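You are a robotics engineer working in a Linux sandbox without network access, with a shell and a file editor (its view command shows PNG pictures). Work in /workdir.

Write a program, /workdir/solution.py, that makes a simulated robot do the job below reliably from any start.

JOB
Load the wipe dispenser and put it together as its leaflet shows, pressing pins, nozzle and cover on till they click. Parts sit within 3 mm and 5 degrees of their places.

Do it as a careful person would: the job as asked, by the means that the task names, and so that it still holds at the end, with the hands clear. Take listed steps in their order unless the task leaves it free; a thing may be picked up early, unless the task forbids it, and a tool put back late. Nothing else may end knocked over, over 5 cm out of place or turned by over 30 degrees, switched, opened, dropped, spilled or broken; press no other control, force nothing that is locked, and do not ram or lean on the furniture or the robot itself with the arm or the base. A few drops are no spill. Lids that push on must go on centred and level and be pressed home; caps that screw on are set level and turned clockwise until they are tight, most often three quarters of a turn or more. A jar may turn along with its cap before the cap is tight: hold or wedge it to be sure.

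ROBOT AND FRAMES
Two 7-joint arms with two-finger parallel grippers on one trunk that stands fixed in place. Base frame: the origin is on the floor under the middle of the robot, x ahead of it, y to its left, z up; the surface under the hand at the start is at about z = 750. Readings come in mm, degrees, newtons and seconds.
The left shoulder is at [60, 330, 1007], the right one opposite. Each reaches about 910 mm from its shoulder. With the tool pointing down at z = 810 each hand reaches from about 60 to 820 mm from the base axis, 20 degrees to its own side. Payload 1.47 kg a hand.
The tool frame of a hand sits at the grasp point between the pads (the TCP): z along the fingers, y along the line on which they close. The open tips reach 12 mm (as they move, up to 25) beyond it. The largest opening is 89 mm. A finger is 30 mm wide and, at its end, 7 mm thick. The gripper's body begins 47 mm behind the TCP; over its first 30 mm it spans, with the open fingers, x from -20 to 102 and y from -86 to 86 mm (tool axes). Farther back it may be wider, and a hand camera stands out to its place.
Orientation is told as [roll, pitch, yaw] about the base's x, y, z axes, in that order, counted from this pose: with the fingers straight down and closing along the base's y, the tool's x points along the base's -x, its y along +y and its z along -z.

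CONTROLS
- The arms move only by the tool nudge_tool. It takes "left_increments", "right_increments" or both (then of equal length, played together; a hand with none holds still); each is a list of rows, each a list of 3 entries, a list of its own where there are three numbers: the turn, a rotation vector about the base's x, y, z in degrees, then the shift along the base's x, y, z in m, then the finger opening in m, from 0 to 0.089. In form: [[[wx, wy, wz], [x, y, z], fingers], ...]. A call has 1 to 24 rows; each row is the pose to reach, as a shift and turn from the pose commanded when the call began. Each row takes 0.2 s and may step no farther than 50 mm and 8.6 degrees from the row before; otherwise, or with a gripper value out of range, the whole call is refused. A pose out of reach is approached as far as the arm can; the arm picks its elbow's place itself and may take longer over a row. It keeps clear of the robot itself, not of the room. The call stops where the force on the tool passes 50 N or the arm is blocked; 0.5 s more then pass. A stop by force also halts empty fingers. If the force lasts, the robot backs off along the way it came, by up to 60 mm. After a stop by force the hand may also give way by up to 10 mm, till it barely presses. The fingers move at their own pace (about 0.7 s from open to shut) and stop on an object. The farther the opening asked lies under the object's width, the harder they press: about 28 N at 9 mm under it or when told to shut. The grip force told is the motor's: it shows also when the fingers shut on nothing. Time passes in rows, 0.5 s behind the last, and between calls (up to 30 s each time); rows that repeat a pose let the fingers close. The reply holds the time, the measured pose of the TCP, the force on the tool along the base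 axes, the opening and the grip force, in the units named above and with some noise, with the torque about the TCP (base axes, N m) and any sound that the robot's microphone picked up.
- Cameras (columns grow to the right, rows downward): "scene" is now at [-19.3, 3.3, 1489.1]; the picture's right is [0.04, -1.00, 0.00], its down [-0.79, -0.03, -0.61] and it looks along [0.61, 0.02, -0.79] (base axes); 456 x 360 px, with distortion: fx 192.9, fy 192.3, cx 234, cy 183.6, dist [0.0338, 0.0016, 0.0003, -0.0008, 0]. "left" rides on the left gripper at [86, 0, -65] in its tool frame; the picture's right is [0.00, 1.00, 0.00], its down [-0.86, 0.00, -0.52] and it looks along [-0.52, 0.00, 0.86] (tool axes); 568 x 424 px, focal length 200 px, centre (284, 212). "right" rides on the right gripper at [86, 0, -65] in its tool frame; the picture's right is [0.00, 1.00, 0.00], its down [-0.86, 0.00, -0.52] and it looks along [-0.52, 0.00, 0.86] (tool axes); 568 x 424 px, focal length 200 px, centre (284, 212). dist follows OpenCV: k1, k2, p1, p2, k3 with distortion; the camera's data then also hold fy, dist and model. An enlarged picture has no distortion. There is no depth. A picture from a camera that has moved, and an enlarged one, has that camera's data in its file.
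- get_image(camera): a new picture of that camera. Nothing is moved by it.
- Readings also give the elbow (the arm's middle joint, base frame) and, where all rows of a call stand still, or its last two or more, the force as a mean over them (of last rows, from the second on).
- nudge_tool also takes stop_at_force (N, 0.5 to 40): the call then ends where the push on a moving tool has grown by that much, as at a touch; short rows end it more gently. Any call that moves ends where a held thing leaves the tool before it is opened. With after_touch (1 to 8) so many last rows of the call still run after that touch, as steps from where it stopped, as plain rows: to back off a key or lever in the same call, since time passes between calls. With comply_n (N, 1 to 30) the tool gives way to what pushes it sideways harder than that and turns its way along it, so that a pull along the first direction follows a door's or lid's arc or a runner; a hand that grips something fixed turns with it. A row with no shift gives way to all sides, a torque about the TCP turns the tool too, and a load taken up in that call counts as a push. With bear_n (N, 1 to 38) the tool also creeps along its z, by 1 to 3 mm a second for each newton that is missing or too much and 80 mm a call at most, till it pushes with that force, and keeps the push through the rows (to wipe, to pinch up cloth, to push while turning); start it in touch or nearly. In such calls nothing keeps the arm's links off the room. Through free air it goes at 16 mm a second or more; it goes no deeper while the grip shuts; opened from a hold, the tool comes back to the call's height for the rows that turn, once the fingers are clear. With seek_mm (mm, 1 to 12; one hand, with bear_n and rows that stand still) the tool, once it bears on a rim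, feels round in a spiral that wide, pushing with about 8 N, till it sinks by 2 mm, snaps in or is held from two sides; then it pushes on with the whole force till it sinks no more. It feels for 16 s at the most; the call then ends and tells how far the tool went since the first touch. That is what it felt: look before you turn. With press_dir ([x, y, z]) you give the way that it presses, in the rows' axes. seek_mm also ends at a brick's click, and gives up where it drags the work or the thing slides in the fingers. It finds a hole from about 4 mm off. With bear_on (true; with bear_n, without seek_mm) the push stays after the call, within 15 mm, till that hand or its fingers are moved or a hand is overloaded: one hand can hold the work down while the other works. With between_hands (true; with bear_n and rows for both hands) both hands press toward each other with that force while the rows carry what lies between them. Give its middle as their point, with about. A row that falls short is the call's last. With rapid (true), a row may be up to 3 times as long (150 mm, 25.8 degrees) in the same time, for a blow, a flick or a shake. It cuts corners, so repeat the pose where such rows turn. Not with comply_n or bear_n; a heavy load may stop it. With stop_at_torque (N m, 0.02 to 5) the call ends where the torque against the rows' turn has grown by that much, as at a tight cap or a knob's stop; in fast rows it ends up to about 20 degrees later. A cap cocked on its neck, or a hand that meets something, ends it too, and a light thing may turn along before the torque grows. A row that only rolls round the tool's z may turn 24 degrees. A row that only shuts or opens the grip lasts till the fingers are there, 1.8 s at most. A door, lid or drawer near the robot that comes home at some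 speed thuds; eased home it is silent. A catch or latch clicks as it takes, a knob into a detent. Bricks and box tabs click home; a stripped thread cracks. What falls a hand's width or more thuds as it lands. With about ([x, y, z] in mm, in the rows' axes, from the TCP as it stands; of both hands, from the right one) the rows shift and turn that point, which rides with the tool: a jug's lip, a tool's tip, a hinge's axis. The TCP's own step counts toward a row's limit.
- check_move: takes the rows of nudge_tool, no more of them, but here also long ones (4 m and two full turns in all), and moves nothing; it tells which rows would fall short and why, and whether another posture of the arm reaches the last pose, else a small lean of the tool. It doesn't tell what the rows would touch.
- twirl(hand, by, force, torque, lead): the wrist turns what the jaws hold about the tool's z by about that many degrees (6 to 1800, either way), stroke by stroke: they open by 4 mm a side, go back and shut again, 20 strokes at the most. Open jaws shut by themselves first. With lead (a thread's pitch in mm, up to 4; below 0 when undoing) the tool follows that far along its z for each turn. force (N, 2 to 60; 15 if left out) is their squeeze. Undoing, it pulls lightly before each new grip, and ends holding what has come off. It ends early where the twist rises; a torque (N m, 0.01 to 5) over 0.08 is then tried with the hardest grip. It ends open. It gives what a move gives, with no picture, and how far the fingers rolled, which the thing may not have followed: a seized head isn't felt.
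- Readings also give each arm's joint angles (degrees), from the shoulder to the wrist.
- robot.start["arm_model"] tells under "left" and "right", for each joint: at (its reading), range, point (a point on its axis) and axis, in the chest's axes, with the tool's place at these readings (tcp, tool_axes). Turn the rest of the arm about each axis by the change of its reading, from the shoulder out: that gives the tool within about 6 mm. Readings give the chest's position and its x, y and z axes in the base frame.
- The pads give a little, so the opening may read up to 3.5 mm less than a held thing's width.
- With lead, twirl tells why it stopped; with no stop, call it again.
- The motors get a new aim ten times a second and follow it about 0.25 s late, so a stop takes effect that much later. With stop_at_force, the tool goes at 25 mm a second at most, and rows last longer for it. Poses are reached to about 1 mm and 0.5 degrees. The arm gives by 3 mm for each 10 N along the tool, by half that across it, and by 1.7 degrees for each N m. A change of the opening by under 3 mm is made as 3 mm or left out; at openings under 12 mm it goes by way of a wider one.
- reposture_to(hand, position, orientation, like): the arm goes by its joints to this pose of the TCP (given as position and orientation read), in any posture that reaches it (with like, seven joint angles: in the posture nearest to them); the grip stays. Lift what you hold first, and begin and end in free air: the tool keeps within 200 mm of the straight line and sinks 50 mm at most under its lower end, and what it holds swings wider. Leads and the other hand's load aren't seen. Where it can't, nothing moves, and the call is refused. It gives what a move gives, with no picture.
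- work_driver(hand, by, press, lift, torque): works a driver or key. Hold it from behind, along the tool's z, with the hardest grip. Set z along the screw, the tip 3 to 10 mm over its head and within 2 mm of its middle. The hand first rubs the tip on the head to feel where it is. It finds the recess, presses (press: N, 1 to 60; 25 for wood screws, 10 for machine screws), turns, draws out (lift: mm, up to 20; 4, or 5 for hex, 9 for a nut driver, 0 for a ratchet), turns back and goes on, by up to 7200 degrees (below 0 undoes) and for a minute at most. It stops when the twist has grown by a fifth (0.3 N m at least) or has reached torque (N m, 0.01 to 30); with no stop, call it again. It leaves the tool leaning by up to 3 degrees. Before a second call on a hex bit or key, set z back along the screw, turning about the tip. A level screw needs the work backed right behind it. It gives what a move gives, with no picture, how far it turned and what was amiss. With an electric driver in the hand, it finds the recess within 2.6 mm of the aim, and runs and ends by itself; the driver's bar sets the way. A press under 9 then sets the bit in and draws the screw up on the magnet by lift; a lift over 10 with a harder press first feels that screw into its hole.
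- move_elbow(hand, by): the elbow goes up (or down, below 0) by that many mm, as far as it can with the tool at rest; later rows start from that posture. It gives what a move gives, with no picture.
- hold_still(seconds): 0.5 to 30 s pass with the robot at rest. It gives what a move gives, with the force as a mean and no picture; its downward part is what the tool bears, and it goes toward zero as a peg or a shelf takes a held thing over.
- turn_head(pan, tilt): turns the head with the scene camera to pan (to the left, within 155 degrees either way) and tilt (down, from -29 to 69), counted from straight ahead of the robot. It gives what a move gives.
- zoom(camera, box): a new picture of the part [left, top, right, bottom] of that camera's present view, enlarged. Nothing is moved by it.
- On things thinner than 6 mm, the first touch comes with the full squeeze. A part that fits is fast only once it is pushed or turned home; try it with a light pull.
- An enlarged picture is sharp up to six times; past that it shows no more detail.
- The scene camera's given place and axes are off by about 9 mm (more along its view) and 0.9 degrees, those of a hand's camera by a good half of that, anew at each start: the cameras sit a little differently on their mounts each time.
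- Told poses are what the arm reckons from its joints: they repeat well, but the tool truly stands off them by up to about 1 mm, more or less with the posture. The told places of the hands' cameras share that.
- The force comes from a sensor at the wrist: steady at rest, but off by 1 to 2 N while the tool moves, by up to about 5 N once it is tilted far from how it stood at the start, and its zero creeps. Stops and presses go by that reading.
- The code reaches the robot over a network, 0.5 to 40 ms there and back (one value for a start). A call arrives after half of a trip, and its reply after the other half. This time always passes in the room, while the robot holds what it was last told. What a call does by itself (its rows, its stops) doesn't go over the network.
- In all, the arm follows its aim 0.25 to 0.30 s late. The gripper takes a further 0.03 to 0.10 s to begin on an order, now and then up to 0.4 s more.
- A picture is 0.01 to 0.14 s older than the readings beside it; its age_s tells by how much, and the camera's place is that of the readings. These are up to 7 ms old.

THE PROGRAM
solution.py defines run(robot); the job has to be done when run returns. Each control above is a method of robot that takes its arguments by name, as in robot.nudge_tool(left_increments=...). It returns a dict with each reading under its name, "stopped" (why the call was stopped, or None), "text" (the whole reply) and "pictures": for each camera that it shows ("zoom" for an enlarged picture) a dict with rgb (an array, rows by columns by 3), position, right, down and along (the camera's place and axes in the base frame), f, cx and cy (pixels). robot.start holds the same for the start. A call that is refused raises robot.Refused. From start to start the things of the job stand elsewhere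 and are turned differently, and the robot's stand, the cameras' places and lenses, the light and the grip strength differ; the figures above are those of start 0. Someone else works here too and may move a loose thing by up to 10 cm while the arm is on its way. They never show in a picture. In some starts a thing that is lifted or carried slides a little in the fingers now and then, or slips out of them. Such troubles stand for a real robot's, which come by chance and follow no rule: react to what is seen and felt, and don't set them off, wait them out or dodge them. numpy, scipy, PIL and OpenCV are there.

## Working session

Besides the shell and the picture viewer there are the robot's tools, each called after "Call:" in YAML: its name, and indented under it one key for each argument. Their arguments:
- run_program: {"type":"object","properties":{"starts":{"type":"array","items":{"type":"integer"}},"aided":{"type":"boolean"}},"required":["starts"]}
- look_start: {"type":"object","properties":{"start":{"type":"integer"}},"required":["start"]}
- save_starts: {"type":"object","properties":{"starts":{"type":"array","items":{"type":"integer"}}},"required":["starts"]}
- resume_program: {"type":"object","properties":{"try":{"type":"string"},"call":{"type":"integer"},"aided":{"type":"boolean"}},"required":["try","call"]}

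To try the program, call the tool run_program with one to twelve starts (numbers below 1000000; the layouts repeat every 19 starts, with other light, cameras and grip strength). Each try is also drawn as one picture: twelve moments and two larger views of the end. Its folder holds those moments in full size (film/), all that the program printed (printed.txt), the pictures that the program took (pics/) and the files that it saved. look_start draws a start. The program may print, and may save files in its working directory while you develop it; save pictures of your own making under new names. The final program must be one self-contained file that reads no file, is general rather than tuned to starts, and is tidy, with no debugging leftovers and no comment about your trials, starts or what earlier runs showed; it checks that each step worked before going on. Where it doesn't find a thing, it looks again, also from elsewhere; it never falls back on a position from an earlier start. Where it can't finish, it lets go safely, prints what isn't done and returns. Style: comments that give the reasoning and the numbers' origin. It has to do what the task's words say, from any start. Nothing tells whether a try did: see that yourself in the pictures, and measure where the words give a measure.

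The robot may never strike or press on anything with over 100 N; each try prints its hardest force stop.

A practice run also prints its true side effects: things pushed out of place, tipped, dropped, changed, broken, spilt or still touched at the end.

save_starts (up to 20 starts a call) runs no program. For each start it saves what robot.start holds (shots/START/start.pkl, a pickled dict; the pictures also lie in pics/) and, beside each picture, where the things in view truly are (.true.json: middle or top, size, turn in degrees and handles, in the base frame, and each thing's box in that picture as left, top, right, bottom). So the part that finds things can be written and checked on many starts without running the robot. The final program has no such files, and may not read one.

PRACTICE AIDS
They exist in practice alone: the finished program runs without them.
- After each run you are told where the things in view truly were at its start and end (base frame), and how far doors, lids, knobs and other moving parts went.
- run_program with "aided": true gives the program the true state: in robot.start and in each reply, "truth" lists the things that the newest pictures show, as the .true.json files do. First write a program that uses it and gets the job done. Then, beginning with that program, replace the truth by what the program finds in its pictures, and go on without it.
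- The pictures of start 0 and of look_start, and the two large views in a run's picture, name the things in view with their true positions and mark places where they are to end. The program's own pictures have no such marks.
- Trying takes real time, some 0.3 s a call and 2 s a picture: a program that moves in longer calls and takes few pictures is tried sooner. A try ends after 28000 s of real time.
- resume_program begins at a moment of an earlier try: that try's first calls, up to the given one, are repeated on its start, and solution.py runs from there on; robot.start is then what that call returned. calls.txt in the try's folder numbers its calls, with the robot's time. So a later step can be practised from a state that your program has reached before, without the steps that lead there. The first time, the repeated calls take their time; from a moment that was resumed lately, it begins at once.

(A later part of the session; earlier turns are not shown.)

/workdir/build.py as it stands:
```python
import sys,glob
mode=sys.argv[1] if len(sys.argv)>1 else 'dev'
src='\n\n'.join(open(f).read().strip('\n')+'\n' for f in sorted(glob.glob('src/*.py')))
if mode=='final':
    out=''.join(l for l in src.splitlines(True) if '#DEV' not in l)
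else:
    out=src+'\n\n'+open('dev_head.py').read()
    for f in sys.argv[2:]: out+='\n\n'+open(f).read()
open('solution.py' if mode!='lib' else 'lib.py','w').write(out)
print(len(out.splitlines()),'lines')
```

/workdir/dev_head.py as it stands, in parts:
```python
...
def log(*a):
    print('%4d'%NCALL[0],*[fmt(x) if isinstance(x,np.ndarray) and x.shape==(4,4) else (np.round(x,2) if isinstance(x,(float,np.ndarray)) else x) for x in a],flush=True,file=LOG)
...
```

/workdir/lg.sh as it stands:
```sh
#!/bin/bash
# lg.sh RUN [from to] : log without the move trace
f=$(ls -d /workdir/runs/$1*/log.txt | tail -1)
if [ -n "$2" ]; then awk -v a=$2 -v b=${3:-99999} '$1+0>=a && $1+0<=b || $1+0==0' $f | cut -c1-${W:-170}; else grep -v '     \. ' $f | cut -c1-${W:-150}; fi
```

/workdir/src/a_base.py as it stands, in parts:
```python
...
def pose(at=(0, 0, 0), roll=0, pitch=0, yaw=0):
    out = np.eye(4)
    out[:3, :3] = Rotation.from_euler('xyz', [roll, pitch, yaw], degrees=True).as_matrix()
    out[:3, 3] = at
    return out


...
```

```bash
cd /workdir && for s in 19 20 21 22 25 28; do echo "== $s"; grep -E "RETRY|real|slid|touch at" runs/021_start$s/log.txt | cut -c1-110 | uniq -f1 -c; done; echo; ./lg.sh 021_start20 | grep -A12 "STATE 4" | cut -c1-130;  ./lg.sh 021_start28 | grep -A8 "STATE 2" | cut -c1-130
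```

```text
== 19
      1  164 RETRY the side window slipped out of the fingers
      2  283 RETRY the side window is not where it was
      1  429 RETRY the corner pin is not where it was
      6  529 RETRY the corner pin cannot be reached
      1  534 real 918.35
== 20
      6  154 RETRY the left arm cannot reach that far
      1  159 real 222.08
== 21
      1   70 RETRY the fingers missed the corner pin
      1   83 RETRY the corner pin is not where it was
      1  124 RETRY the fingers missed the corner pin
      1  325 slid too far
      3  329 RETRY something lies where the side window was to go
      2  362 RETRY the side window slipped out of the fingers
      1  488 RETRY no side window is to be seen
      1  488 real 670.58
== 22
      1  107 RETRY the wipe refill slipped out of the fingers
      1  206 RETRY the side window slipped out of the fingers
      1  551 real 998.58
== 25
      6  153 RETRY the left arm cannot reach that far
      1  158 real 204.89
== 28
      6   96 RETRY the wipe refill cannot be grasped where it is
      1  101 real 131.16

 145 STATE 4
 145 pick side window left [555.6 326.7 833.4 | -0.5 -0.2 179.6] 4 20 0
 148 far [553.6 324.6 762.6 | -0.3 0.2 -0.4] 1.0
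 150 near [553.5 324.9 762.6 | -0.4 0.3 -0.6] 0.9
 153 gripped 3.9 25.4 [-0.23 -0.17 -0.16]
 154 RETRY the left arm cannot reach that far
 155 RETRY the left arm cannot reach that far
 156 RETRY the left arm cannot reach that far
 157 RETRY the left arm cannot reach that far
 158 RETRY the left arm cannot reach that far
 159 RETRY the left arm cannot reach that far
Traceback (most recent call last):
  File "solution.py", line 1746, in run
  96 STATE 2
Traceback (most recent call last):
  File "solution.py", line 1746, in run
```

```bash
cd /workdir && ./lg.sh 021_start22 | grep -A300 "STATE 7" | grep -E "STATE|track|lowered|check|press.*True|aligned" | cut -c1-120 | awk '/press/{if(p++>0)next} !/press/{p=0} {print}'; grep -n "press" runs/021_start22/log.txt | tail -32 | cut -c1-80
```

```text
 283 STATE 7
 299 track [499.4 -40.1 761.9 | 0.0 0.1 -89.9] 0.99 1
 302 track [499.3 -40.1 761.8 | 0.0 0.2 -89.9] 0.98 2
 303 aligned (0, 0) [-0.04  0.06 -0.52]
 304 lowered corner pin True [ 0.33  0.18 11.52] [0.3 0.7 0.3]
 307 check [73.6 29.3 74.1 | -1.3 -0.1 -158.1] 1.0 off [0.35 1.37 0.62] [ 0.59 -1.12 -0.  ]
 325 press 0.02 [ 2.01  1.08 20.26] [-0.4  0. ] True
 326 STATE 8
 342 track [499.5 -40.9 762.4 | -0.0 -0.0 -90.0] 1.0 1
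 345 track [499.3 -41.2 762.2 | -0.0 -0.1 -90.0] 1.0 2
 346 aligned (0, 0) [ 0.18  0.42 -0.25]
 347 lowered corner pin True [ 0.14  0.42 11.85] [ 0.5 -0.7  0.1]
 350 check [74.9 -29.2 74.0 | -0.1 -0.3 -53.1] 1.0 off [-0.23  0.1   0.12] [-0.1   0.26  0.  ]
 369 press -1.36 [ 0.19 -0.41 21.13] [-0.5  0.7] True
 370 STATE 9
 403 track [500.5 -40.0 761.7 | -0.0 0.0 -89.3] 1.0 1
 406 track [500.5 -40.0 761.6 | 0.1 0.1 -89.4] 0.99 2
 407 aligned (0, 0) [-0.12 -0.14  0.3 ]
 408 lowered corner pin True [ 0.1   0.11 11.6 ] [-0.3  0.8  0.6]
 411 check [-75.2 28.9 74.1 | 0.6 -1.7 -147.1] 1.0 off [-0.12  0.19  0.49] [ 1.1   1.41 -0.  ]
 428 press -0.07 [-1.61  3.19 17.51] [-1.4  0.6] True
 429 STATE 10
 458 track [500.4 -40.0 761.8 | -0.0 -0.0 -89.5] 1.0 1
 461 track [500.2 -39.8 761.5 | -0.0 0.1 -89.6] 0.99 2
 462 aligned (0, 0) [0.07 0.49 0.18]
 463 lowered corner pin True [ 0.04 -0.12 10.92] [ 0.2  0.7 -0.1]
 466 check [-76.0 -29.5 72.2 | 0.1 0.2 -138.9] 1.0 off [-0.5   0.99 -0.72] [-0.22 -0.07 -0.  ]
 479 press 1.12 [ 0.68  0.23 10.82] [-0.5 -0.2] True
 480 STATE 11
 494 track [500.4 -40.5 761.7 | 0.0 0.0 -89.6] 1.0 1
 497 track [500.4 -40.7 761.8 | 0.0 0.1 -89.6] 0.95 2
 498 aligned (0, 0) [-0.12 -0.58  0.2 ]
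 499 lowered nozzle True [0.21 0.17 4.4 ] [-0.3  0.4 -0.4]
 502 check [-0.8 -0.4 81.0 | -0.1 -0.7 -149.0] 0.94 off [-0.37  0.76 -3.4 ] [0.65 0.3  0.02]
 514 press 0.19 [-0.17 -0.96 20.94] [-0.5 -0.6] True
 515 STATE 12
 529 track [500.2 -40.3 762.0 | -0.0 -0.0 -89.5] 0.99 1
 532 track [500.1 -40.5 761.9 | 0.0 0.0 -89.5] 0.98 2
 533 aligned (0, 0) [-0.2   0.05 -0.08]
 534 lowered nozzle cover True [0.7  0.15 5.88] [-0.6  0.  -0.8]
 537 check [0.2 -0.4 88.8 | 0.0 -0.1 -161.1] 0.99 off [-0.36 -0.19 -5.04] [ 0.12  0.06 -0.  ]
 547 press -0.01 [-0.39 -0.71 18.02] [ 0.  -0.2] True
 548 STATE 13
543: 424 press 5.13 [-2.52  1.93 13.16] [-0.3  0.6] False
545: 425 press 4.73 [-2.28  2.22 15.36] [-0.6  0.6] False
547: 426 press 4.43 [-2.27  1.88 16.92] [-0.7  0.8] False
549: 427 press 4.13 [-2.75  2.23 19.29] [-0.5  0.6] False
551: 428 press -0.07 [-1.61  3.19 17.51] [-1.4  0.6] True
602: 470 press 11.12 [-0.29 -0.13  0.73] [0. 0.] False
604: 471 press 11.02 [-0.56  0.41  2.98] [ 0.1 -0.3] False
606: 472 press 9.12 [0.32 0.34 3.76] [-0.5 -0.7] False
608: 473 press 7.32 [ 0.42 -0.12  3.34] [-0.2  0. ] False
610: 474 press 6.42 [ 0.58 -0.54  4.55] [-0.2  0.1] False
612: 475 press 5.82 [-0.44  0.12  6.8 ] [-0.1  0. ] False
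614: 476 press 5.02 [-0.89 -0.44  9.19] [0.2 0.1] False
616: 477 press 4.52 [-0.63 -0.27 10.8 ] [ 0.  -0.1] False
618: 478 press 4.22 [-0.8  -0.42 12.43] [0. 0.] False
620: 479 press 1.12 [ 0.68  0.23 10.82] [-0.5 -0.2] True
653: 506 press 1.29 [ 0.18 -0.59  0.98] [0. 0.] False
655: 507 press 1.19 [-0.3  -1.12  3.7 ] [0.3 0.2] False
657: 508 press 1.19 [-0.18 -0.67  6.08] [0.3 0.1] False
659: 509 press 1.09 [ 0.05 -1.15  8.5 ] [0.2 0.1] False
661: 510 press 1.09 [-0.21 -0.64 11.07] [ 0.1 -0.1] False
663: 511 press 1.09 [-0.5  -1.17 13.81] [0.1 0. ] False
665: 512 press 0.99 [ 0.15 -0.37 16.09] [-0.1 -0.2] False
667: 513 press 0.79 [-1.12 -1.14 19.27] [-0.1 -0.3] False
669: 514 press 0.19 [-0.17 -0.96 20.94] [-0.5 -0.6] True
701: 540 press 1.29 [0.06 0.03 0.78] [0. 0.] False
703: 541 press 1.19 [ 0.51 -0.01  3.12] [-0.2  0.1] False
705: 542 press 1.09 [0.05 0.33 5.88] [-0.3  0. ] False
707: 543 press 1.09 [-0.85 -0.2   8.79] [0. 0.] False
709: 544 press 0.99 [-0.16  0.56 11.21] [ 0.  -0.2] False
711: 545 press 0.99 [ 0.35  0.3  13.65] [-0.2 -0.4] False
713: 546 press 0.79 [-0.65 -0.43 16.6 ] [ 0.  -0.3] False
715: 547 press -0.01 [-0.39 -0.71 18.02] [ 0.  -0.2] True
```

```bash
cd /workdir && ./lg.sh 021_start19 | awk '$1>=150 && $1<=300' | grep -vE "aligned|track|gripped" | cut -c1-125; ./lg.sh 021_start19 | awk '$1>=505' | head -14| cut -c1-125; grep -n "50 N\|passed\|blocked" runs/021_start19/log.txt | cut -c1-250; W=200 ./lg.sh 021_start19 161 164 | head -5
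```

```text
 152 lowered weight plate True [-0.14  0.07 -0.82] [-0.2  0.1 -0.4]
 155 check [-0.3 0.4 53.5 | 0.2 -0.2 0.3] 0.98 off [ 0.4   0.27 -0.49] [-0.2  -0.21  0.28]
 155 STATE 4
 155 pick side window left [554.9 337.2 833.0 | 1.0 -0.3 180.0] 4 20 0
 158 far [554.7 334.7 762.2 | -0.3 0.6 -0.2] 1.0
 160 near [554.8 335.0 762.7 | -0.3 0.9 -0.2] 1.0
 164 RETRY the side window slipped out of the fingers
 169 slot [554.8 331.5 762.3 | 0.6 0.0 -0.0] 0.83
 169 found side window [554.8 331.5 762.3 | 0.6 0.0 -0.0]
 169 pick side window left [554.8 330.7 833.1 | -0.6 -0.0 180.0] 4 20 0
 172 far [554.5 333.4 762.2 | 1.1 0.3 2.4] 0.94
 174 near [554.4 333.6 762.5 | 1.0 0.6 3.0] 0.79
 181 in hand [-0.3 -0.4 0.0 | 0.2 -0.1 -0.1] shift [ 0.66  0.48 -0.02] 0.84
 184 in hand [0.5 -0.1 0.2 | -0.5 -0.6 -0.1] shift [-0.56  0.22 -0.16] 0.98
 189 lowered side window True [ 0.15 -0.1  11.85] [-0.6 -0.1 -0.6]
 190 lowered side window True [ 0.45 -0.2  10.15] [-0.6  0.2 -0.4]
 195 in hand [0.0 0.0 0.1 | 0.1 -0.1 -0.0] shift [-0.14 -0.07 -0.09] 0.94
 198 in hand [0.0 -0.1 -0.0 | -0.0 -0.0 0.2] shift [-0.05 -0.    0.03] 1.0
 201 lowered side window True [ 0.   -0.13 23.3 ] [-1.   0.  -0.7]
 202 lowered side window True [-0.1  -0.03 17.8 ] [-0.7  0.9 -2.5]
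 205 in hand [0.0 -0.1 0.0 | -0.1 -0.0 0.0] shift [ 0.09 -0.01 -0.03] 0.96
 208 in hand [0.2 -0.0 -0.0 | 0.0 -0.2 0.1] shift [-0.07 -0.05  0.05] 1.0
 212 lowered side window True [ 0.45 -0.16 59.71] [-0.6  0.3 -0.7]
 213 lowered side window True [-0.05 -0.16 25.21] [-1.6  0.  -1.1]
 216 in hand [0.1 0.1 0.0 | 0.3 -0.0 -0.1] shift [-0.21  0.05  0.  ] 0.98
 219 in hand [0.1 0.1 0.0 | 0.0 -0.2 -0.0] shift [ 0.04 -0.1  -0.  ] 1.0
 226 lowered side window True [-0.34  0.31 23.25] [-0.6  0.4 -2.2]
 227 lowered side window True [ 0.16  0.21 22.45] [ 0.2  0.3 -2.6]
 232 in hand [-0.1 -0.1 0.1 | 0.2 -0.1 0.3] shift [ 0.39  0.22 -0.12] 0.91
 235 in hand [0.2 0.2 -0.3 | -0.2 -0.2 0.0] shift [-0.39 -0.02  0.27] 0.94
 242 lowered side window True [ 4.500e-01 -4.000e-02  5.736e+01] [-0.7  0.7 -0.1]
 243 lowered side window True [ 0.95  0.26 56.96] [-0.4  1.4 -0.1]
 245 in hand [0.1 -0.3 -0.1 | -0.7 -0.0 -0.4] shift [-0.55 -0.04  0.11] 0.95
 251 staged [555.1 170.2 762.3 | 0.0 0.0 179.8]
 251 pick side window left [555.4 377.0 833.0 | -0.9 -0.1 179.9] 4 20 0
 253 far [554.4 374.7 762.2 | -0.1 0.5 -0.3] 1.0
 255 near [554.3 375.1 762.4 | 0.1 0.8 -0.6] 1.0
 262 in hand [-0.2 -0.5 -0.2 | 0.1 0.1 0.2] shift [0.63 0.11 0.21] 0.83
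 265 in hand [0.3 -0.0 -0.1 | -0.5 -0.5 -0.3] shift [-0.62  0.28  0.1 ] 1.0
 272 lowered side window True [ 0.    0.21 57.5 ] [-0.5  0.6 -0.3]
 273 lowered side window True [-0.3   0.11 14.6 ] [-0.4 -0.1 -1.3]
 275 in hand [0.2 -0.1 -0.1 | -0.1 -0.2 0.0] shift [-0.09  0.03  0.06] 1.0
 281 staged [450.4 9.4 762.3 | 0.0 0.0 179.8]
 281 pick side window left [555.1 170.2 833.1 | 0.0 -0.0 179.8] 4 20 0
 283 far [553.8 176.9 762.3 | -0.0 -0.0 179.5] 0.34
 283 RETRY the side window is not where it was
 288 slot [546.8 337.3 762.3 | -0.0 -0.1 -0.3] 0.31
 289 slot [553.5 369.7 762.3 | 0.0 0.0 -0.1] 0.0
 289 spot side window [555.4 234.0 764.4 | 90.0 -0.0 -0.3] 0.99
 289 found side window [555.4 234.0 764.4 | 90.0 -0.0 -0.3]
 289 pick side window left [450.4 9.4 833.1 | 0.0 0.0 179.8] 4 20 0
 292 far [450.3 16.4 762.3 | -0.0 0.0 179.5] 0.34
 292 RETRY the side window is not where it was
 296 spot side window [451.3 73.3 764.4 | 90.0 -0.0 -0.6] 0.99
 296 found side window [451.3 73.3 764.4 | 90.0 -0.0 -0.6]
 296 pick side window left [555.4 238.6 787.7 | -0.0 45.0 89.7] 55 71 26
 299 far [555.3 233.9 764.3 | 89.9 0.0 -0.4] 0.97
 508 far [467.5 -95.9 770.2 | -179.7 90.0 89.9] 1.0
 510 near [467.4 -95.9 770.1 | -178.6 90.0 91.0] 0.82
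 513 gripped 15.7 27.4 [ 0.08 -0.   -0.13]
 518 in hand [-0.3 -0.3 0.8 | -0.0 1.3 0.0] shift [ 0.24 -0.01 -0.93] 0.85
 519 track [600.5 10.3 762.2 | -0.0 0.0 -90.0] 0.97 1
 521 in hand [-1.3 0.1 0.5 | 0.1 1.7 -0.1] shift [-0.04  0.23 -0.24] 1.0
 522 track [600.7 10.5 762.0 | -0.1 0.0 -89.7] 0.96 2
 525 aligned (0, 0) [-0.27  0.38  0.02]
 526 lowered corner pin True [-0.1   0.31 11.48] [0.  0.1 0. ]
 529 check [-75.5 28.9 74.5 | 0.4 -0.9 -167.0] 1.0 off [-0.14  0.44  1.02] [ 0.81  0.6  -0.  ]
 529 RETRY the corner pin cannot be reached
 530 RETRY the corner pin cannot be reached
 531 RETRY the corner pin cannot be reached
 532 RETRY the corner pin cannot be reached
539: 425      . r 3  [629.0 -64.2 875.3 | 1.2 -0.6 -40.1] F [-0.96 -0.3  23.22] w 0.0 22.7 q [24, 34, 2, 84, -1, 60, -114] stopped in row 3 (right hand): the force on the tool passed its limit at 50 N (the readings are from after the heard: snap
 161      . l 3  [556.7 335.3 853.6 | 0.0 -1.1 180.0] F [-0.39  0.26 -0.35] w 20.4 0.0 q [0, 14, 0, 119, 0, 48, -1] 
 162      . l 7 {'stop_at_force': 4.0} [556.0 335.1 833.1 | 0.0 -1.1 180.0] F [-0.6  0.3 -0.4] w 20.4 0.0 q [0, 16, 0, 120, 0, 45, -1] 
 163      . l 4  [555.9 335.4 834.1 | 0.0 -1.1 180.0] F [-0.78  0.27 -0.28] w 3.9 26.1 q [0, 16, 0, 120, 0, 45, -1] 
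 163 gripped 3.9 26.1 [ 0.07 -0.09 -0.61]
 164      . l 6  [555.9 335.3 873.4 | 0.0 -1.1 180.0] F [-0.3  0.1 -0.3] w 0.0 19.5 q [0, 12, 0, 118, 0, 51, -1] stopped in row 5 (left hand): the held thing left the tool; the commanded pose is now t
```

```bash
cd /workdir && ./lg.sh 021_start19 | awk '$1>=418 && $1<=432' | cut -c1-100; echo; ./lg.sh 021_start21 | awk '$1>=44 && $1<=150' | grep -vE "aligned|track|spot|slot" | cut -c1-115; ./lg.sh 021_start21 | awk '$1>=310 && $1<=366' | grep -vE "aligned|spot|slot" | cut -c1-115; python3 build.py lib >/dev/null; OMP_NUM_THREADS=1 python3 vw.py 021_start21 c60:135 5 0.6
```

```text
 418 press 5.6 [-1.27 -0.3   9.89] [-0.1 -0.2] False
 419 press 5.3 [-1.57 -0.58 12.09] [-0.1 -0.1] False
 420 press 5.1 [-1.31 -0.79 13.46] [-0.4 -0.1] False
 421 press 4.7 [-1.83 -1.05 15.7 ] [0.  0.3] False
 422 press 4.4 [-1.63 -0.38 18.05] [-0.2  0. ] False
 423 press 3.9 [-1.15 -0.08 19.6 ] [-0.8 -0.2] False
 424 press 3.6 [-2.19 -0.42 22.03] [-0.4  0. ] False
 425 press -0.3 [-1.47 -0.25 23.52] [-1.  -0.9] True
 426 STATE 8
 426 pick corner pin right [497.4 -188.7 791.3 | 0.0 45.0 74.8] 16 32 10
 429 far [487.1 -220.0 770.2 | 172.7 90.0 -112.5] 0.0
 429 RETRY the corner pin is not where it was

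  45 found lid [579.4 -267.1 761.4 | 0.1 0.0 63.1]
  47 found nozzle cover [319.2 -341.1 761.5 | -0.0 -0.0 -89.7]
  47 found corner pin [451.0 -237.7 769.4 | -15.3 90.0 2.0]
  47 found corner pin [399.2 -313.9 769.3 | 19.4 90.0 -79.1]
  47 found corner pin [482.7 -391.2 769.3 | -3.1 90.0 83.0]
  51 found weight plate [364.8 -206.7 761.3 | 0.0 -0.0 8.1]
  57 found moisture pad [560.4 226.7 768.8 | -0.1 -0.0 -89.7]
  57 found wipe refill [451.1 232.1 761.5 | 0.0 0.0 -69.9]
  57 found wipe refill [308.0 251.2 761.6 | 0.0 -0.0 82.4]
  58 found nozzle [292.6 138.5 759.8 | 42.5 -0.6 -90.5]
  59 found corner pin [235.5 143.6 757.4 | -25.5 90.0 -7.6]
  60 found side window [454.2 337.7 761.4 | -0.6 0.0 0.4]
  61 found side window [454.4 379.0 761.3 | 0.5 -0.1 0.4]
  61 pick corner pin left [254.7 149.8 779.5 | 0.0 -30.0 -162.1] 16 32 None
  64 far [252.0 173.5 757.4 | -175.3 90.0 94.0] 0.83
  66 near [251.8 173.5 757.2 | -171.3 90.0 98.0] 0.79
  69 gripped 0.0 22.9 [-0.1   0.66 -0.36]
  70 RETRY the fingers missed the corner pin
  78 found corner pin [235.0 144.1 757.4 | 0.1 90.0 16.7]
  78 pick corner pin left [254.3 149.9 779.5 | 0.0 -30.0 -163.3] 16 32 None
  81 far [239.1 142.7 757.4 | -174.5 90.0 -155.8] 0.72
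  83 near [239.5 142.5 757.4 | -177.7 90.0 -158.1] 0.0
  83 RETRY the corner pin is not where it was
 108 found corner pin [253.4 -6.2 757.4 | -176.1 90.0 -87.4]
 108 pick corner pin left [256.3 7.2 778.2 | 0.0 -15.0 178.6] 27 43 None
 111 far [238.2 -2.9 757.4 | -0.9 90.0 31.1] 0.72
 111 pick corner pin left [266.1 14.5 778.4 | 0.0 45.0 31.9] 16 32 10
 114 far [253.8 30.4 757.4 | 74.0 90.0 -13.8] 0.52
 114 pick corner pin left [264.3 17.3 775.2 | 0.0 -0.0 -177.8] 27 43 None
 118 far [254.8 26.4 757.4 | -175.0 90.0 97.2] 0.75
 120 near [254.7 26.5 757.3 | -0.3 90.0 -88.0] 0.72
 123 gripped 0.0 16.7 [-0.02 -0.11 -0.02]
 124 RETRY the fingers missed the corner pin
 129 found corner pin [287.6 -128.4 776.4 | 179.9 -0.0 -180.0]
 129 STATE 0
 129 pick moisture pad left [560.4 226.7 793.0 | 0.1 0.0 90.3] 57 73 0
 132 far [560.0 226.5 768.5 | -0.1 0.1 -89.6] 1.0
 134 near [560.0 226.4 768.5 | -0.1 0.3 -89.7] 1.0
 137 gripped 53.2 6.4 [-0.29  0.12 -1.03]
 142 in hand [-0.1 0.1 0.6 | 0.0 0.4 -0.1] shift [-0.06 -0.06 -0.59] 1.0
 147 lowered moisture pad True [ 0.5  -0.   -0.58] [0.  0.2 0.5]
 150 check [0.1 0.6 11.2 | -0.3 -0.7 179.9] 0.91 off [ 0.62 -0.12 -0.82] [ 0.73 -0.33 -0.06]
 150 STATE 1
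 150 pick wipe refill left [451.1 232.1 787.4 | -0.0 -0.0 110.1] 56 72 0
 310 lowered side window True [ 0.91 -0.66 61.75] [ 0.5  0.1 -0.1]
 311 lowered side window True [ 1.21 -0.66 61.75] [ 0.4 -0.3 -0.3]
 314 in hand [0.0 0.1 -0.5 | 1.0 -0.0 0.2] shift [-1.08  0.09  0.52] 0.99
 315 track [500.7 9.3 761.5 | -0.0 0.0 -90.4] 1.0 1
 317 in hand [0.1 0.1 0.0 | 0.0 0.0 -0.2] shift [ 0.04  0.13 -0.02] 0.99
 318 track [500.9 9.3 761.2 | -0.0 -0.1 -90.5] 0.93 2
 320 lowered side window True [-0.12  1.16 30.32] [0.  0.5 0. ]
 321 lowered side window True [-2.000e-02  1.260e+00  2.642e+01] [ 0.1  0.1 -0.4]
 324 in hand [-2.9 0.1 -1.6 | -0.9 0.1 -0.2] shift [ 1.11 -2.59  1.97] 0.9
 325 track [501.1 9.2 761.3 | 0.0 -0.0 -90.5] 1.0 1
 325 slid too far
 326 in hand [2.5 -0.5 1.6 | -0.3 0.2 0.4] shift [-0.    2.46 -1.89] 0.95
 329 RETRY something lies where the side window was to go
 335 found nozzle [290.4 137.1 758.6 | 41.5 -0.6 -89.6]
 339 found corner pin [283.5 -137.4 769.2 | -177.7 90.0 -112.8]
 340 in hand [0.2 0.1 -0.0 | 0.5 -0.2 0.0] shift [ 0.47 -0.17 -0.02] 1.0
 345 RETRY something lies where the side window was to go
 352 found nozzle [291.6 137.7 758.7 | 41.5 -0.1 -89.8]
 354 found side window [453.5 377.3 761.2 | 0.7 0.2 0.4]
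 355 in hand [0.5 0.3 0.1 | 0.4 -0.5 -0.3] shift [ 0.37 -0.04 -0.22] 0.98
 360 RETRY something lies where the side window was to go
 362 RETRY the side window slipped out of the fingers
```

View /workdir/pics/m1.png

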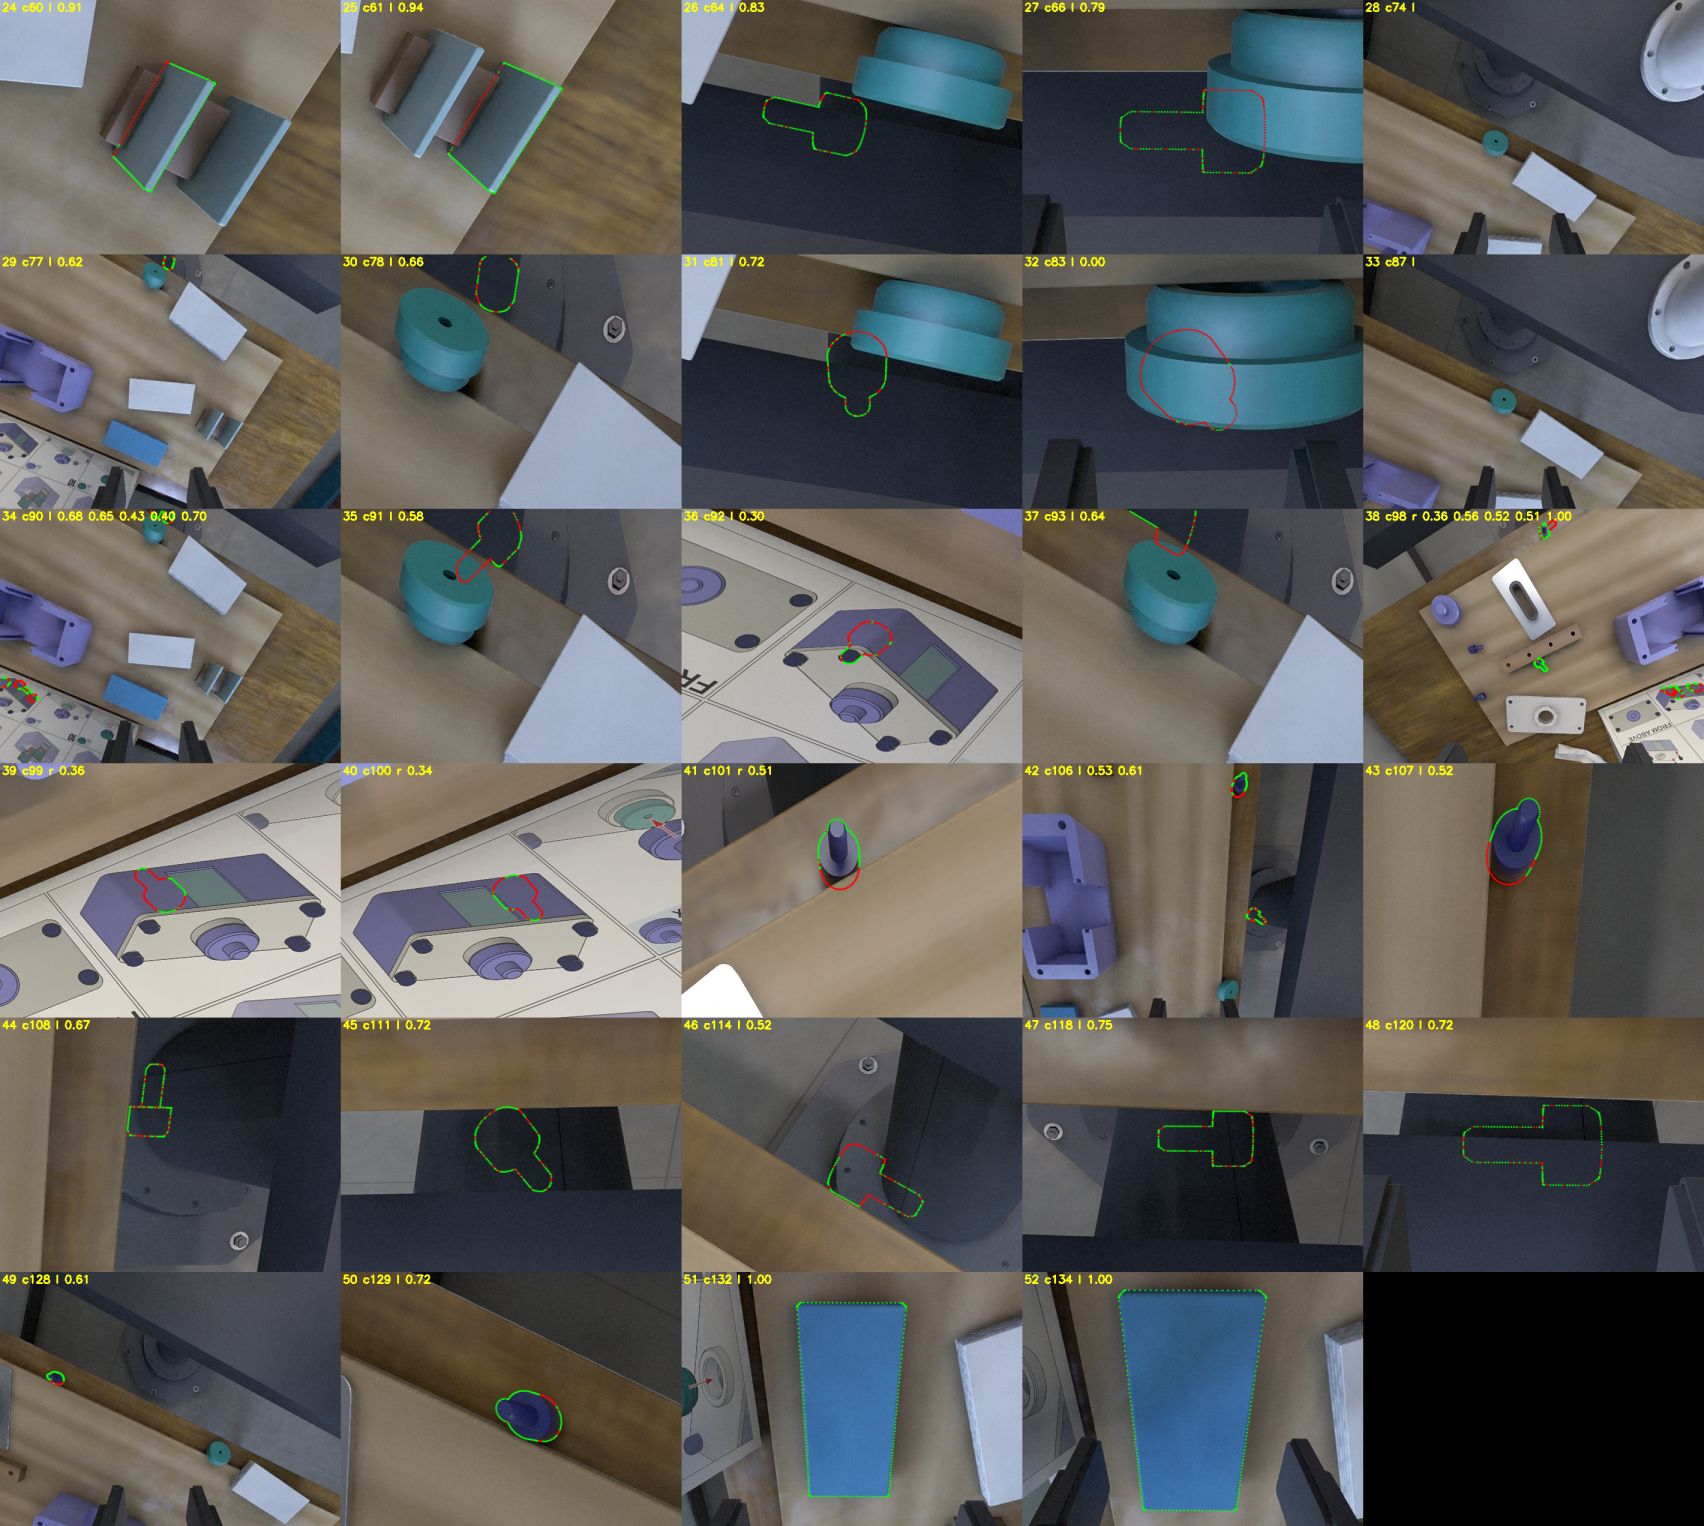

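```bash
cd /workdir && cat > tr.sh <<'E'
#!/bin/bash
# tr.sh RUN from to : compact trace
f=$(ls -d /workdir/runs/$1*/log.txt | tail -1)
awk -v a=$2 -v b=$3 '$1+0>=a && $1+0<=b' $f | sed -E 's/      \. / /; s/\{.stop_at_force.: /f/; s/\((right|left) hand\)//; s/the force on the tool changed.*measured one/touch/; s/the force on the tool changed.*$/touch/; s/; the commanded pose.*one//; s/stopped in row/stop/; s/ +/ /g' | { if [ -z "$Q" ]; then sed -E 's/ q \[[^]]*\]//'; else cat; fi; } | cut -c1-${W:-150}
E
chmod +x tr.sh; ./tr.sh 021_start21 296 330; ./tr.sh 021_start21 356 366; ./tr.sh 021_start19 186 191;  ./tr.sh 021_start22 105 107; ./tr.sh 021_start22 203 206
```

```text
 296 track [500.7 10.0 761.4 | -0.0 0.0 -90.0] 0.98 2
 297 l 3 [536.9 7.3 910.6 | 0.3 -8.0 -90.3] F [-0.01 -0.25 -0.24] w 4.2 25.3 
 297 aligned (-1, 0) [0.12 0.03 0.01]
 298 l 22 f3} [537.4 7.6 869.9 | 0.3 -7.8 -90.3] F [-0.1 0.6 -0.2] w 4.2 25.9 stop 22 : touch
 298 lowered side window True [ 0.4 1.06 23.29] [-0.1 0.6 -0.2]
 299 l 14 f5} [537.1 7.8 850.7 | 0.3 -7.9 -90.3] F [-0.3 0.6 -0.6] w 4.2 25.5 stop 12 : touch
 299 lowered side window True [0.1 1.26 4.09] [-0.3 0.6 -0.6]
 300 l 9 [536.9 7.1 917.9 | 0.3 -7.9 -90.2] F [ 0.21 -0.24 -0.28] w 4.2 25.8 
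 301 l 4 [536.3 -33.3 940.8 | 0.3 -7.4 -90.1] F [ 0.01 -0.55 0. ] w 4.2 26.1 
 302 in hand [-0.1 -0.2 -0.0 | -0.8 -0.2 -0.1] shift [ 0.79 -0.29 0.05] 0.95
 303 track [500.9 9.8 761.4 | -0.0 0.0 -90.5] 1.0 1
 304 l 4 [537.6 5.8 916.6 | -0.3 -7.4 -90.4] F [ 0.17 0.08 -0.38] w 4.2 25.1 
 305 in hand [0.5 0.1 0.0 | 0.1 -0.4 -0.0] shift [-0.09 0.06 -0.12] 0.99
 306 track [501.0 9.7 761.3 | 0.0 0.1 -90.5] 0.97 2
 307 l 3 [537.7 4.4 910.8 | -0.2 -6.9 -90.4] F [ 0.27 -0.25 -0.19] w 4.2 26.3 
 308 l 5 [538.6 4.5 911.6 | -0.2 -6.9 -90.6] F [ 0.3 -0.19 -0.26] w 4.2 25.6 
 309 l 5 [538.3 4.5 910.5 | -0.2 -7.0 -90.8] F [ 0.15 -0.26 -0.34] w 4.2 24.9 
 309 aligned (1, 1) [-0.13 0.1 0.05]
 310 l 22 f3} [538.3 4.8 908.3 | -0.3 -7.0 -90.7] F [ 0.5 0.1 -0.1] w 4.2 25.6 stop 3 : touch
 310 lowered side window True [ 0.91 -0.66 61.75] [ 0.5 0.1 -0.1]
 311 l 22 f5} [538.6 4.8 908.3 | -0.3 -7.0 -90.8] F [ 0.4 -0.3 -0.3] w 4.2 25.9 stop 3 : touch
 311 lowered side window True [ 1.21 -0.66 61.75] [ 0.4 -0.3 -0.3]
 312 l 3 [538.1 4.6 916.2 | -0.3 -7.0 -90.7] F [ 0.03 -0.36 -0.42] w 4.2 25.1 
 313 l 4 [536.3 -35.1 941.0 | -0.2 -7.1 -90.6] F [ 0.15 -0.36 -0.06] w 4.2 25.5 
 314 in hand [0.0 0.1 -0.5 | 1.0 -0.0 0.2] shift [-1.08 0.09 0.52] 0.99
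 315 track [500.7 9.3 761.5 | -0.0 0.0 -90.4] 1.0 1
 316 l 4 [536.8 5.1 916.2 | 0.9 -7.1 -90.3] F [-0.12 -0.48 -0.28] w 4.2 25.6 
 317 in hand [0.1 0.1 0.0 | 0.0 0.0 -0.2] shift [ 0.04 0.13 -0.02] 0.99
 318 track [500.9 9.3 761.2 | -0.0 -0.1 -90.5] 0.93 2
 319 l 3 [536.2 6.0 909.7 | 0.9 -7.1 -90.3] F [ 0.08 -0.05 -0.24] w 4.2 26.3 
 319 aligned (-1, -1) [ 0.03 -0.06 0.28]
 320 l 22 f3} [536.9 6.2 876.3 | 0.9 -7.1 -90.4] F [0. 0.5 0. ] w 4.2 25.7 stop 19 : touch
 320 lowered side window True [-0.12 1.16 30.32] [0. 0.5 0. ]
 321 l 17 f5} [537.0 6.3 872.4 | 0.9 -7.2 -90.3] F [ 0.1 0.1 -0.4] w 4.2 25.7 stop 4 : touch
 321 lowered side window True [-2.000e-02 1.260e+00 2.642e+01] [ 0.1 0.1 -0.4]
 322 l 7 [536.1 6.2 917.7 | 0.9 -7.1 -90.3] F [ 0.19 -0.02 -0.21] w 4.2 26.0 
 323 l 4 [536.1 -34.9 940.5 | 0.9 -7.2 -90.7] F [ 0.18 -0.18 0.02] w 4.2 25.4 
 324 in hand [-2.9 0.1 -1.6 | -0.9 0.1 -0.2] shift [ 1.11 -2.59 1.97] 0.9
 325 track [501.1 9.2 761.3 | 0.0 -0.0 -90.5] 1.0 1
 325 slid too far
 326 in hand [2.5 -0.5 1.6 | -0.3 0.2 0.4] shift [-0. 2.46 -1.89] 0.95
 327 l 0 reposture [346.4 -30.5 900.0 | -0.7 -7.2 -179.9] F [-0.2 -0.2 -0.6] w 4.2 25.6 
 328 l 3 [346.3 -30.6 864.0 | -0.4 -7.4 -179.8] F [ 0.08 -0.1 -1.09] w 4.2 25.8 
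 329 l 10 f3.0} [346.6 -30.5 838.1 | -0.4 -7.4 -179.8] F [ 0.3 -0.1 0.4] w 4.2 25.7 stop 10 : touch
 329 RETRY something lies where the side window was to go
 330 l 7 [346.7 -30.4 939.6 | -0.4 -7.4 -179.8] F [-0.2 -0.4 -0.6] w 4.2 25.3 
 356 r 0 reposture [349.8 -350.3 1040.5 | 0.3 0.2 -60.1] F [ 0.3 0.5 -0.1] w 88.9 0.1 
 357 r 3 [349.7 -350.1 1040.0 | 0.1 0.2 -60.0] F [ 0.5 0.51 -0.23] w 88.9 0.1 
 358 l 0 reposture [347.1 206.3 900.1 | 0.6 -6.6 -120.4] F [-0.1 -0.3 0. ] w 4.2 25.7 
 359 l 3 [346.1 206.4 864.1 | 0.6 -6.6 -120.4] F [ 0.75 -0.43 -0.98] w 4.2 25.6 
 360 l 10 f3.0} [346.7 205.7 838.3 | 0.6 -6.6 -120.0] F [0.3 0. 0.6] w 4.2 25.6 stop 10 : touch
 360 RETRY something lies where the side window was to go
 361 l 7 [346.2 206.2 940.1 | 0.6 -6.6 -120.0] F [ 0. -0.3 -0.7] w 4.2 25.4 
 362 l 0 reposture [360.6 275.6 990.4 | 0.4 -3.2 149.6] F [-0.5 -0.4 -0.8] w 0.0 20.6 stopped : the held thing left the tool heard: thud
 362 RETRY the side window slipped out of the fingers
 363 l 1 [360.5 275.5 989.9 | 0.4 -3.3 149.5] F [-0.05 -0.57 -0.57] w 0.0 20.5 
 364 l 0 reposture [430.4 301.8 960.0 | 0.2 12.1 25.2] F [-0.1 -0.2 -0.4] w 0.0 19.8 
 365 l 3 [430.2 301.8 959.9 | 0.2 12.1 25.3] F [-0.08 -0.22 -0.37] w 0.0 20.4 
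 186 l 3 [634.9 10.4 909.2 | -0.3 0.8 89.9] F [-0.49 0.09 -0.52] w 3.9 25.7 
 187 l 5 [635.8 10.5 908.8 | -0.3 0.7 89.9] F [-0.45 0.26 -0.16] w 3.9 25.4 
 187 aligned (0, 0) [-0.24 -0.11 0.15]
 188 l 22 f3} [636.2 10.4 865.4 | -0.3 0.7 89.8] F [-0.4 0. -0.4] w 3.9 25.7 
 189 l 12 f3} [635.7 10.3 856.8 | -0.3 0.6 89.9] F [-0.6 -0.1 -0.6] w 3.9 26.3 stop 6 : touch
 189 lowered side window True [ 0.15 -0.1 11.85] [-0.6 -0.1 -0.6]
 190 l 8 f5} [636.0 10.2 855.1 | -0.3 0.6 89.9] F [-0.6 0.2 -0.4] w 3.9 25.5 stop 4 : touch
 190 lowered side window True [ 0.45 -0.2 10.15] [-0.6 0.2 -0.4]
 191 l 8 [635.7 10.8 915.2 | -0.3 0.7 89.8] F [-0.44 0.5 -0.2 ] w 3.9 25.2 
 105 r 7 f4.0} [343.3 131.3 790.2 | 0.0 10.1 -13.9] F [ 0. -0.2 -0.1] w 72.1 0.0 
 106 r 4 [343.4 130.4 790.2 | 0.0 10.1 -13.9] F [ 0.01 -0.11 0. ] w 55.9 8.1 
 106 gripped 55.9 8.1 [-0.38 0.33 0.18]
 107 r 6 [343.1 130.8 830.7 | 0.2 10.0 -13.9] F [ 0. 0.1 -0.1] w 53.2 0.1 stop 5 : the held thing left the tool
 107 RETRY the wipe refill slipped out of the fingers
 203 l 3 [458.0 325.4 854.7 | 0.2 -10.2 179.9] F [ 0.5 -0.72 0. ] w 20.5 0.1 
 204 l 7 f4.0} [453.9 324.7 835.1 | 0.2 -10.2 179.9] F [ 0.4 -0.8 0.2] w 20.5 0.0 
 205 l 4 [454.0 324.7 835.1 | 0.2 -10.7 179.9] F [ 0.27 -0.8 0.11] w 4.1 25.3 
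 205 gripped 4.1 25.3 [-0.08 -0.05 0.07]
 206 l 6 [453.6 325.0 875.3 | 0.2 -10.6 179.9] F [ 0.3 -0.6 -0.2] w 0.0 22.5 stop 5 : the held thing left the tool
 206 RETRY the side window slipped out of the fingers
```

```bash
cd /workdir && ./lg.sh 021_start21 | awk '$1>=225 && $1<=297' | grep -E "hand|lowered|near|grip|pick" | cut -c1-115; grep -h "in hand" runs/021_start{19,20,22,25,28}/log.txt | awk '{gsub(/[\[\]|]/," "); if ($4^2+$5^2+$6^2>4 || $8^2>9 || $NF<0.7) print}' | cut -c1-100;  OMP_NUM_THREADS=1 python3 vw.py 021_start21 c238:262 5 0.6
```

```text
 226 pick side window left [453.6 338.5 834.4 | 0.6 -10.0 -179.7] 4 20 0
 231 near [454.1 335.6 761.8 | -2.2 0.8 0.4] 1.0
 234 gripped 4.2 26.1 [ 0.03  0.15 -0.  ]
 239 in hand [-0.5 0.2 -0.3 | 0.1 0.2 0.1] shift [ 0.05 -0.25  0.39] 0.96
 242 in hand [0.0 0.1 0.2 | 0.2 0.1 -0.1] shift [-0.11  0.14 -0.2 ] 0.98
 245 lowered side window True [ 0.09  0.25 60.4 ] [ 0.1  0.5 -0.4]
 246 lowered side window True [ 0.49  0.25 60.5 ] [0.  0.  0.1]
 249 in hand [0.9 -0.3 0.3 | -0.3 -0.5 0.1] shift [ 0.14  0.26 -0.48] 0.97
 252 in hand [0.6 0.2 -0.2 | 0.2 -0.4 -0.1] shift [-0.09  0.02  0.11] 1.0
 256 lowered side window True [ 0.44 -0.12 60.89] [ 0.  -0.1  0. ]
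 257 lowered side window True [ 0.54  0.08 60.39] [ 0.4 -0.1 -0.3]
 260 in hand [0.3 -0.0 -0.1 | 0.4 -0.4 0.2] shift [-0.53 -0.15  0.  ] 0.99
 263 in hand [0.6 0.2 -0.0 | 0.1 -0.5 -0.3] shift [-0.   -0.08 -0.1 ] 0.99
 267 lowered side window True [ 0.62 -0.25 61.14] [-0.2  0.  -0.2]
 268 lowered side window True [ 6.200e-01 -5.000e-02  6.084e+01] [ 0.3  0.  -0.4]
 271 in hand [0.1 -0.0 -0.2 | 0.2 -0.3 0.1] shift [-0.2  -0.22  0.14] 0.99
 274 in hand [0.4 0.1 0.0 | -0.0 -0.3 -0.1] shift [ 0.09  0.04 -0.08] 0.99
 277 lowered side window True [-0.35  0.66 28.37] [ 0.8  0.7 -0.9]
 278 lowered side window True [-0.25  1.06  3.17] [0.  0.9 0.1]
 281 in hand [-3.0 -0.2 -1.6 | -1.0 0.2 0.2] shift [ 1.05 -2.55  1.98] 0.92
 284 in hand [3.1 -0.2 1.6 | -0.1 -0.3 -0.1] shift [-0.04  2.47 -2.05] 0.99
 288 lowered side window True [-2.000e-02 -6.600e-01  6.177e+01] [ 0.2  0.  -0.2]
 289 lowered side window True [ 0.38 -0.56 61.67] [-0.1 -0.2 -0.3]
 292 in hand [-0.0 0.0 -0.1 | 0.6 0.0 0.2] shift [-0.67  0.01  0.08] 0.97
 295 in hand [0.3 0.2 -0.0 | 0.1 -0.2 -0.2] shift [-0.03  0.02 -0.03] 0.99
  71 in hand  0.3 -1.8 -0.4   -0.0 0.7 0.1  shift   1.75 -0.6   0.41  0.55
  80 in hand  3.2 1.7 4.5   0.2 -1.9 -0.5  shift  -1.66 -3.05 -3.85  0.67
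 128 in hand  -0.2 -0.5 6.3   -0.2 -0.1 0.2  shift   0.42  0.26 -6.28  1.0
 309 in hand  -1.5 -0.5 1.9   -0.2 1.4 0.1  shift   0.86 -0.27 -0.82  0.97
 339 in hand  -2.0 -0.4 1.5   -0.2 1.2 0.3  shift   1.06 -0.09 -0.14  0.97
 126 in hand  0.6 -1.0 3.7   0.6 -0.3 0.2  shift   1.27 -0.47 -3.73  0.7
```

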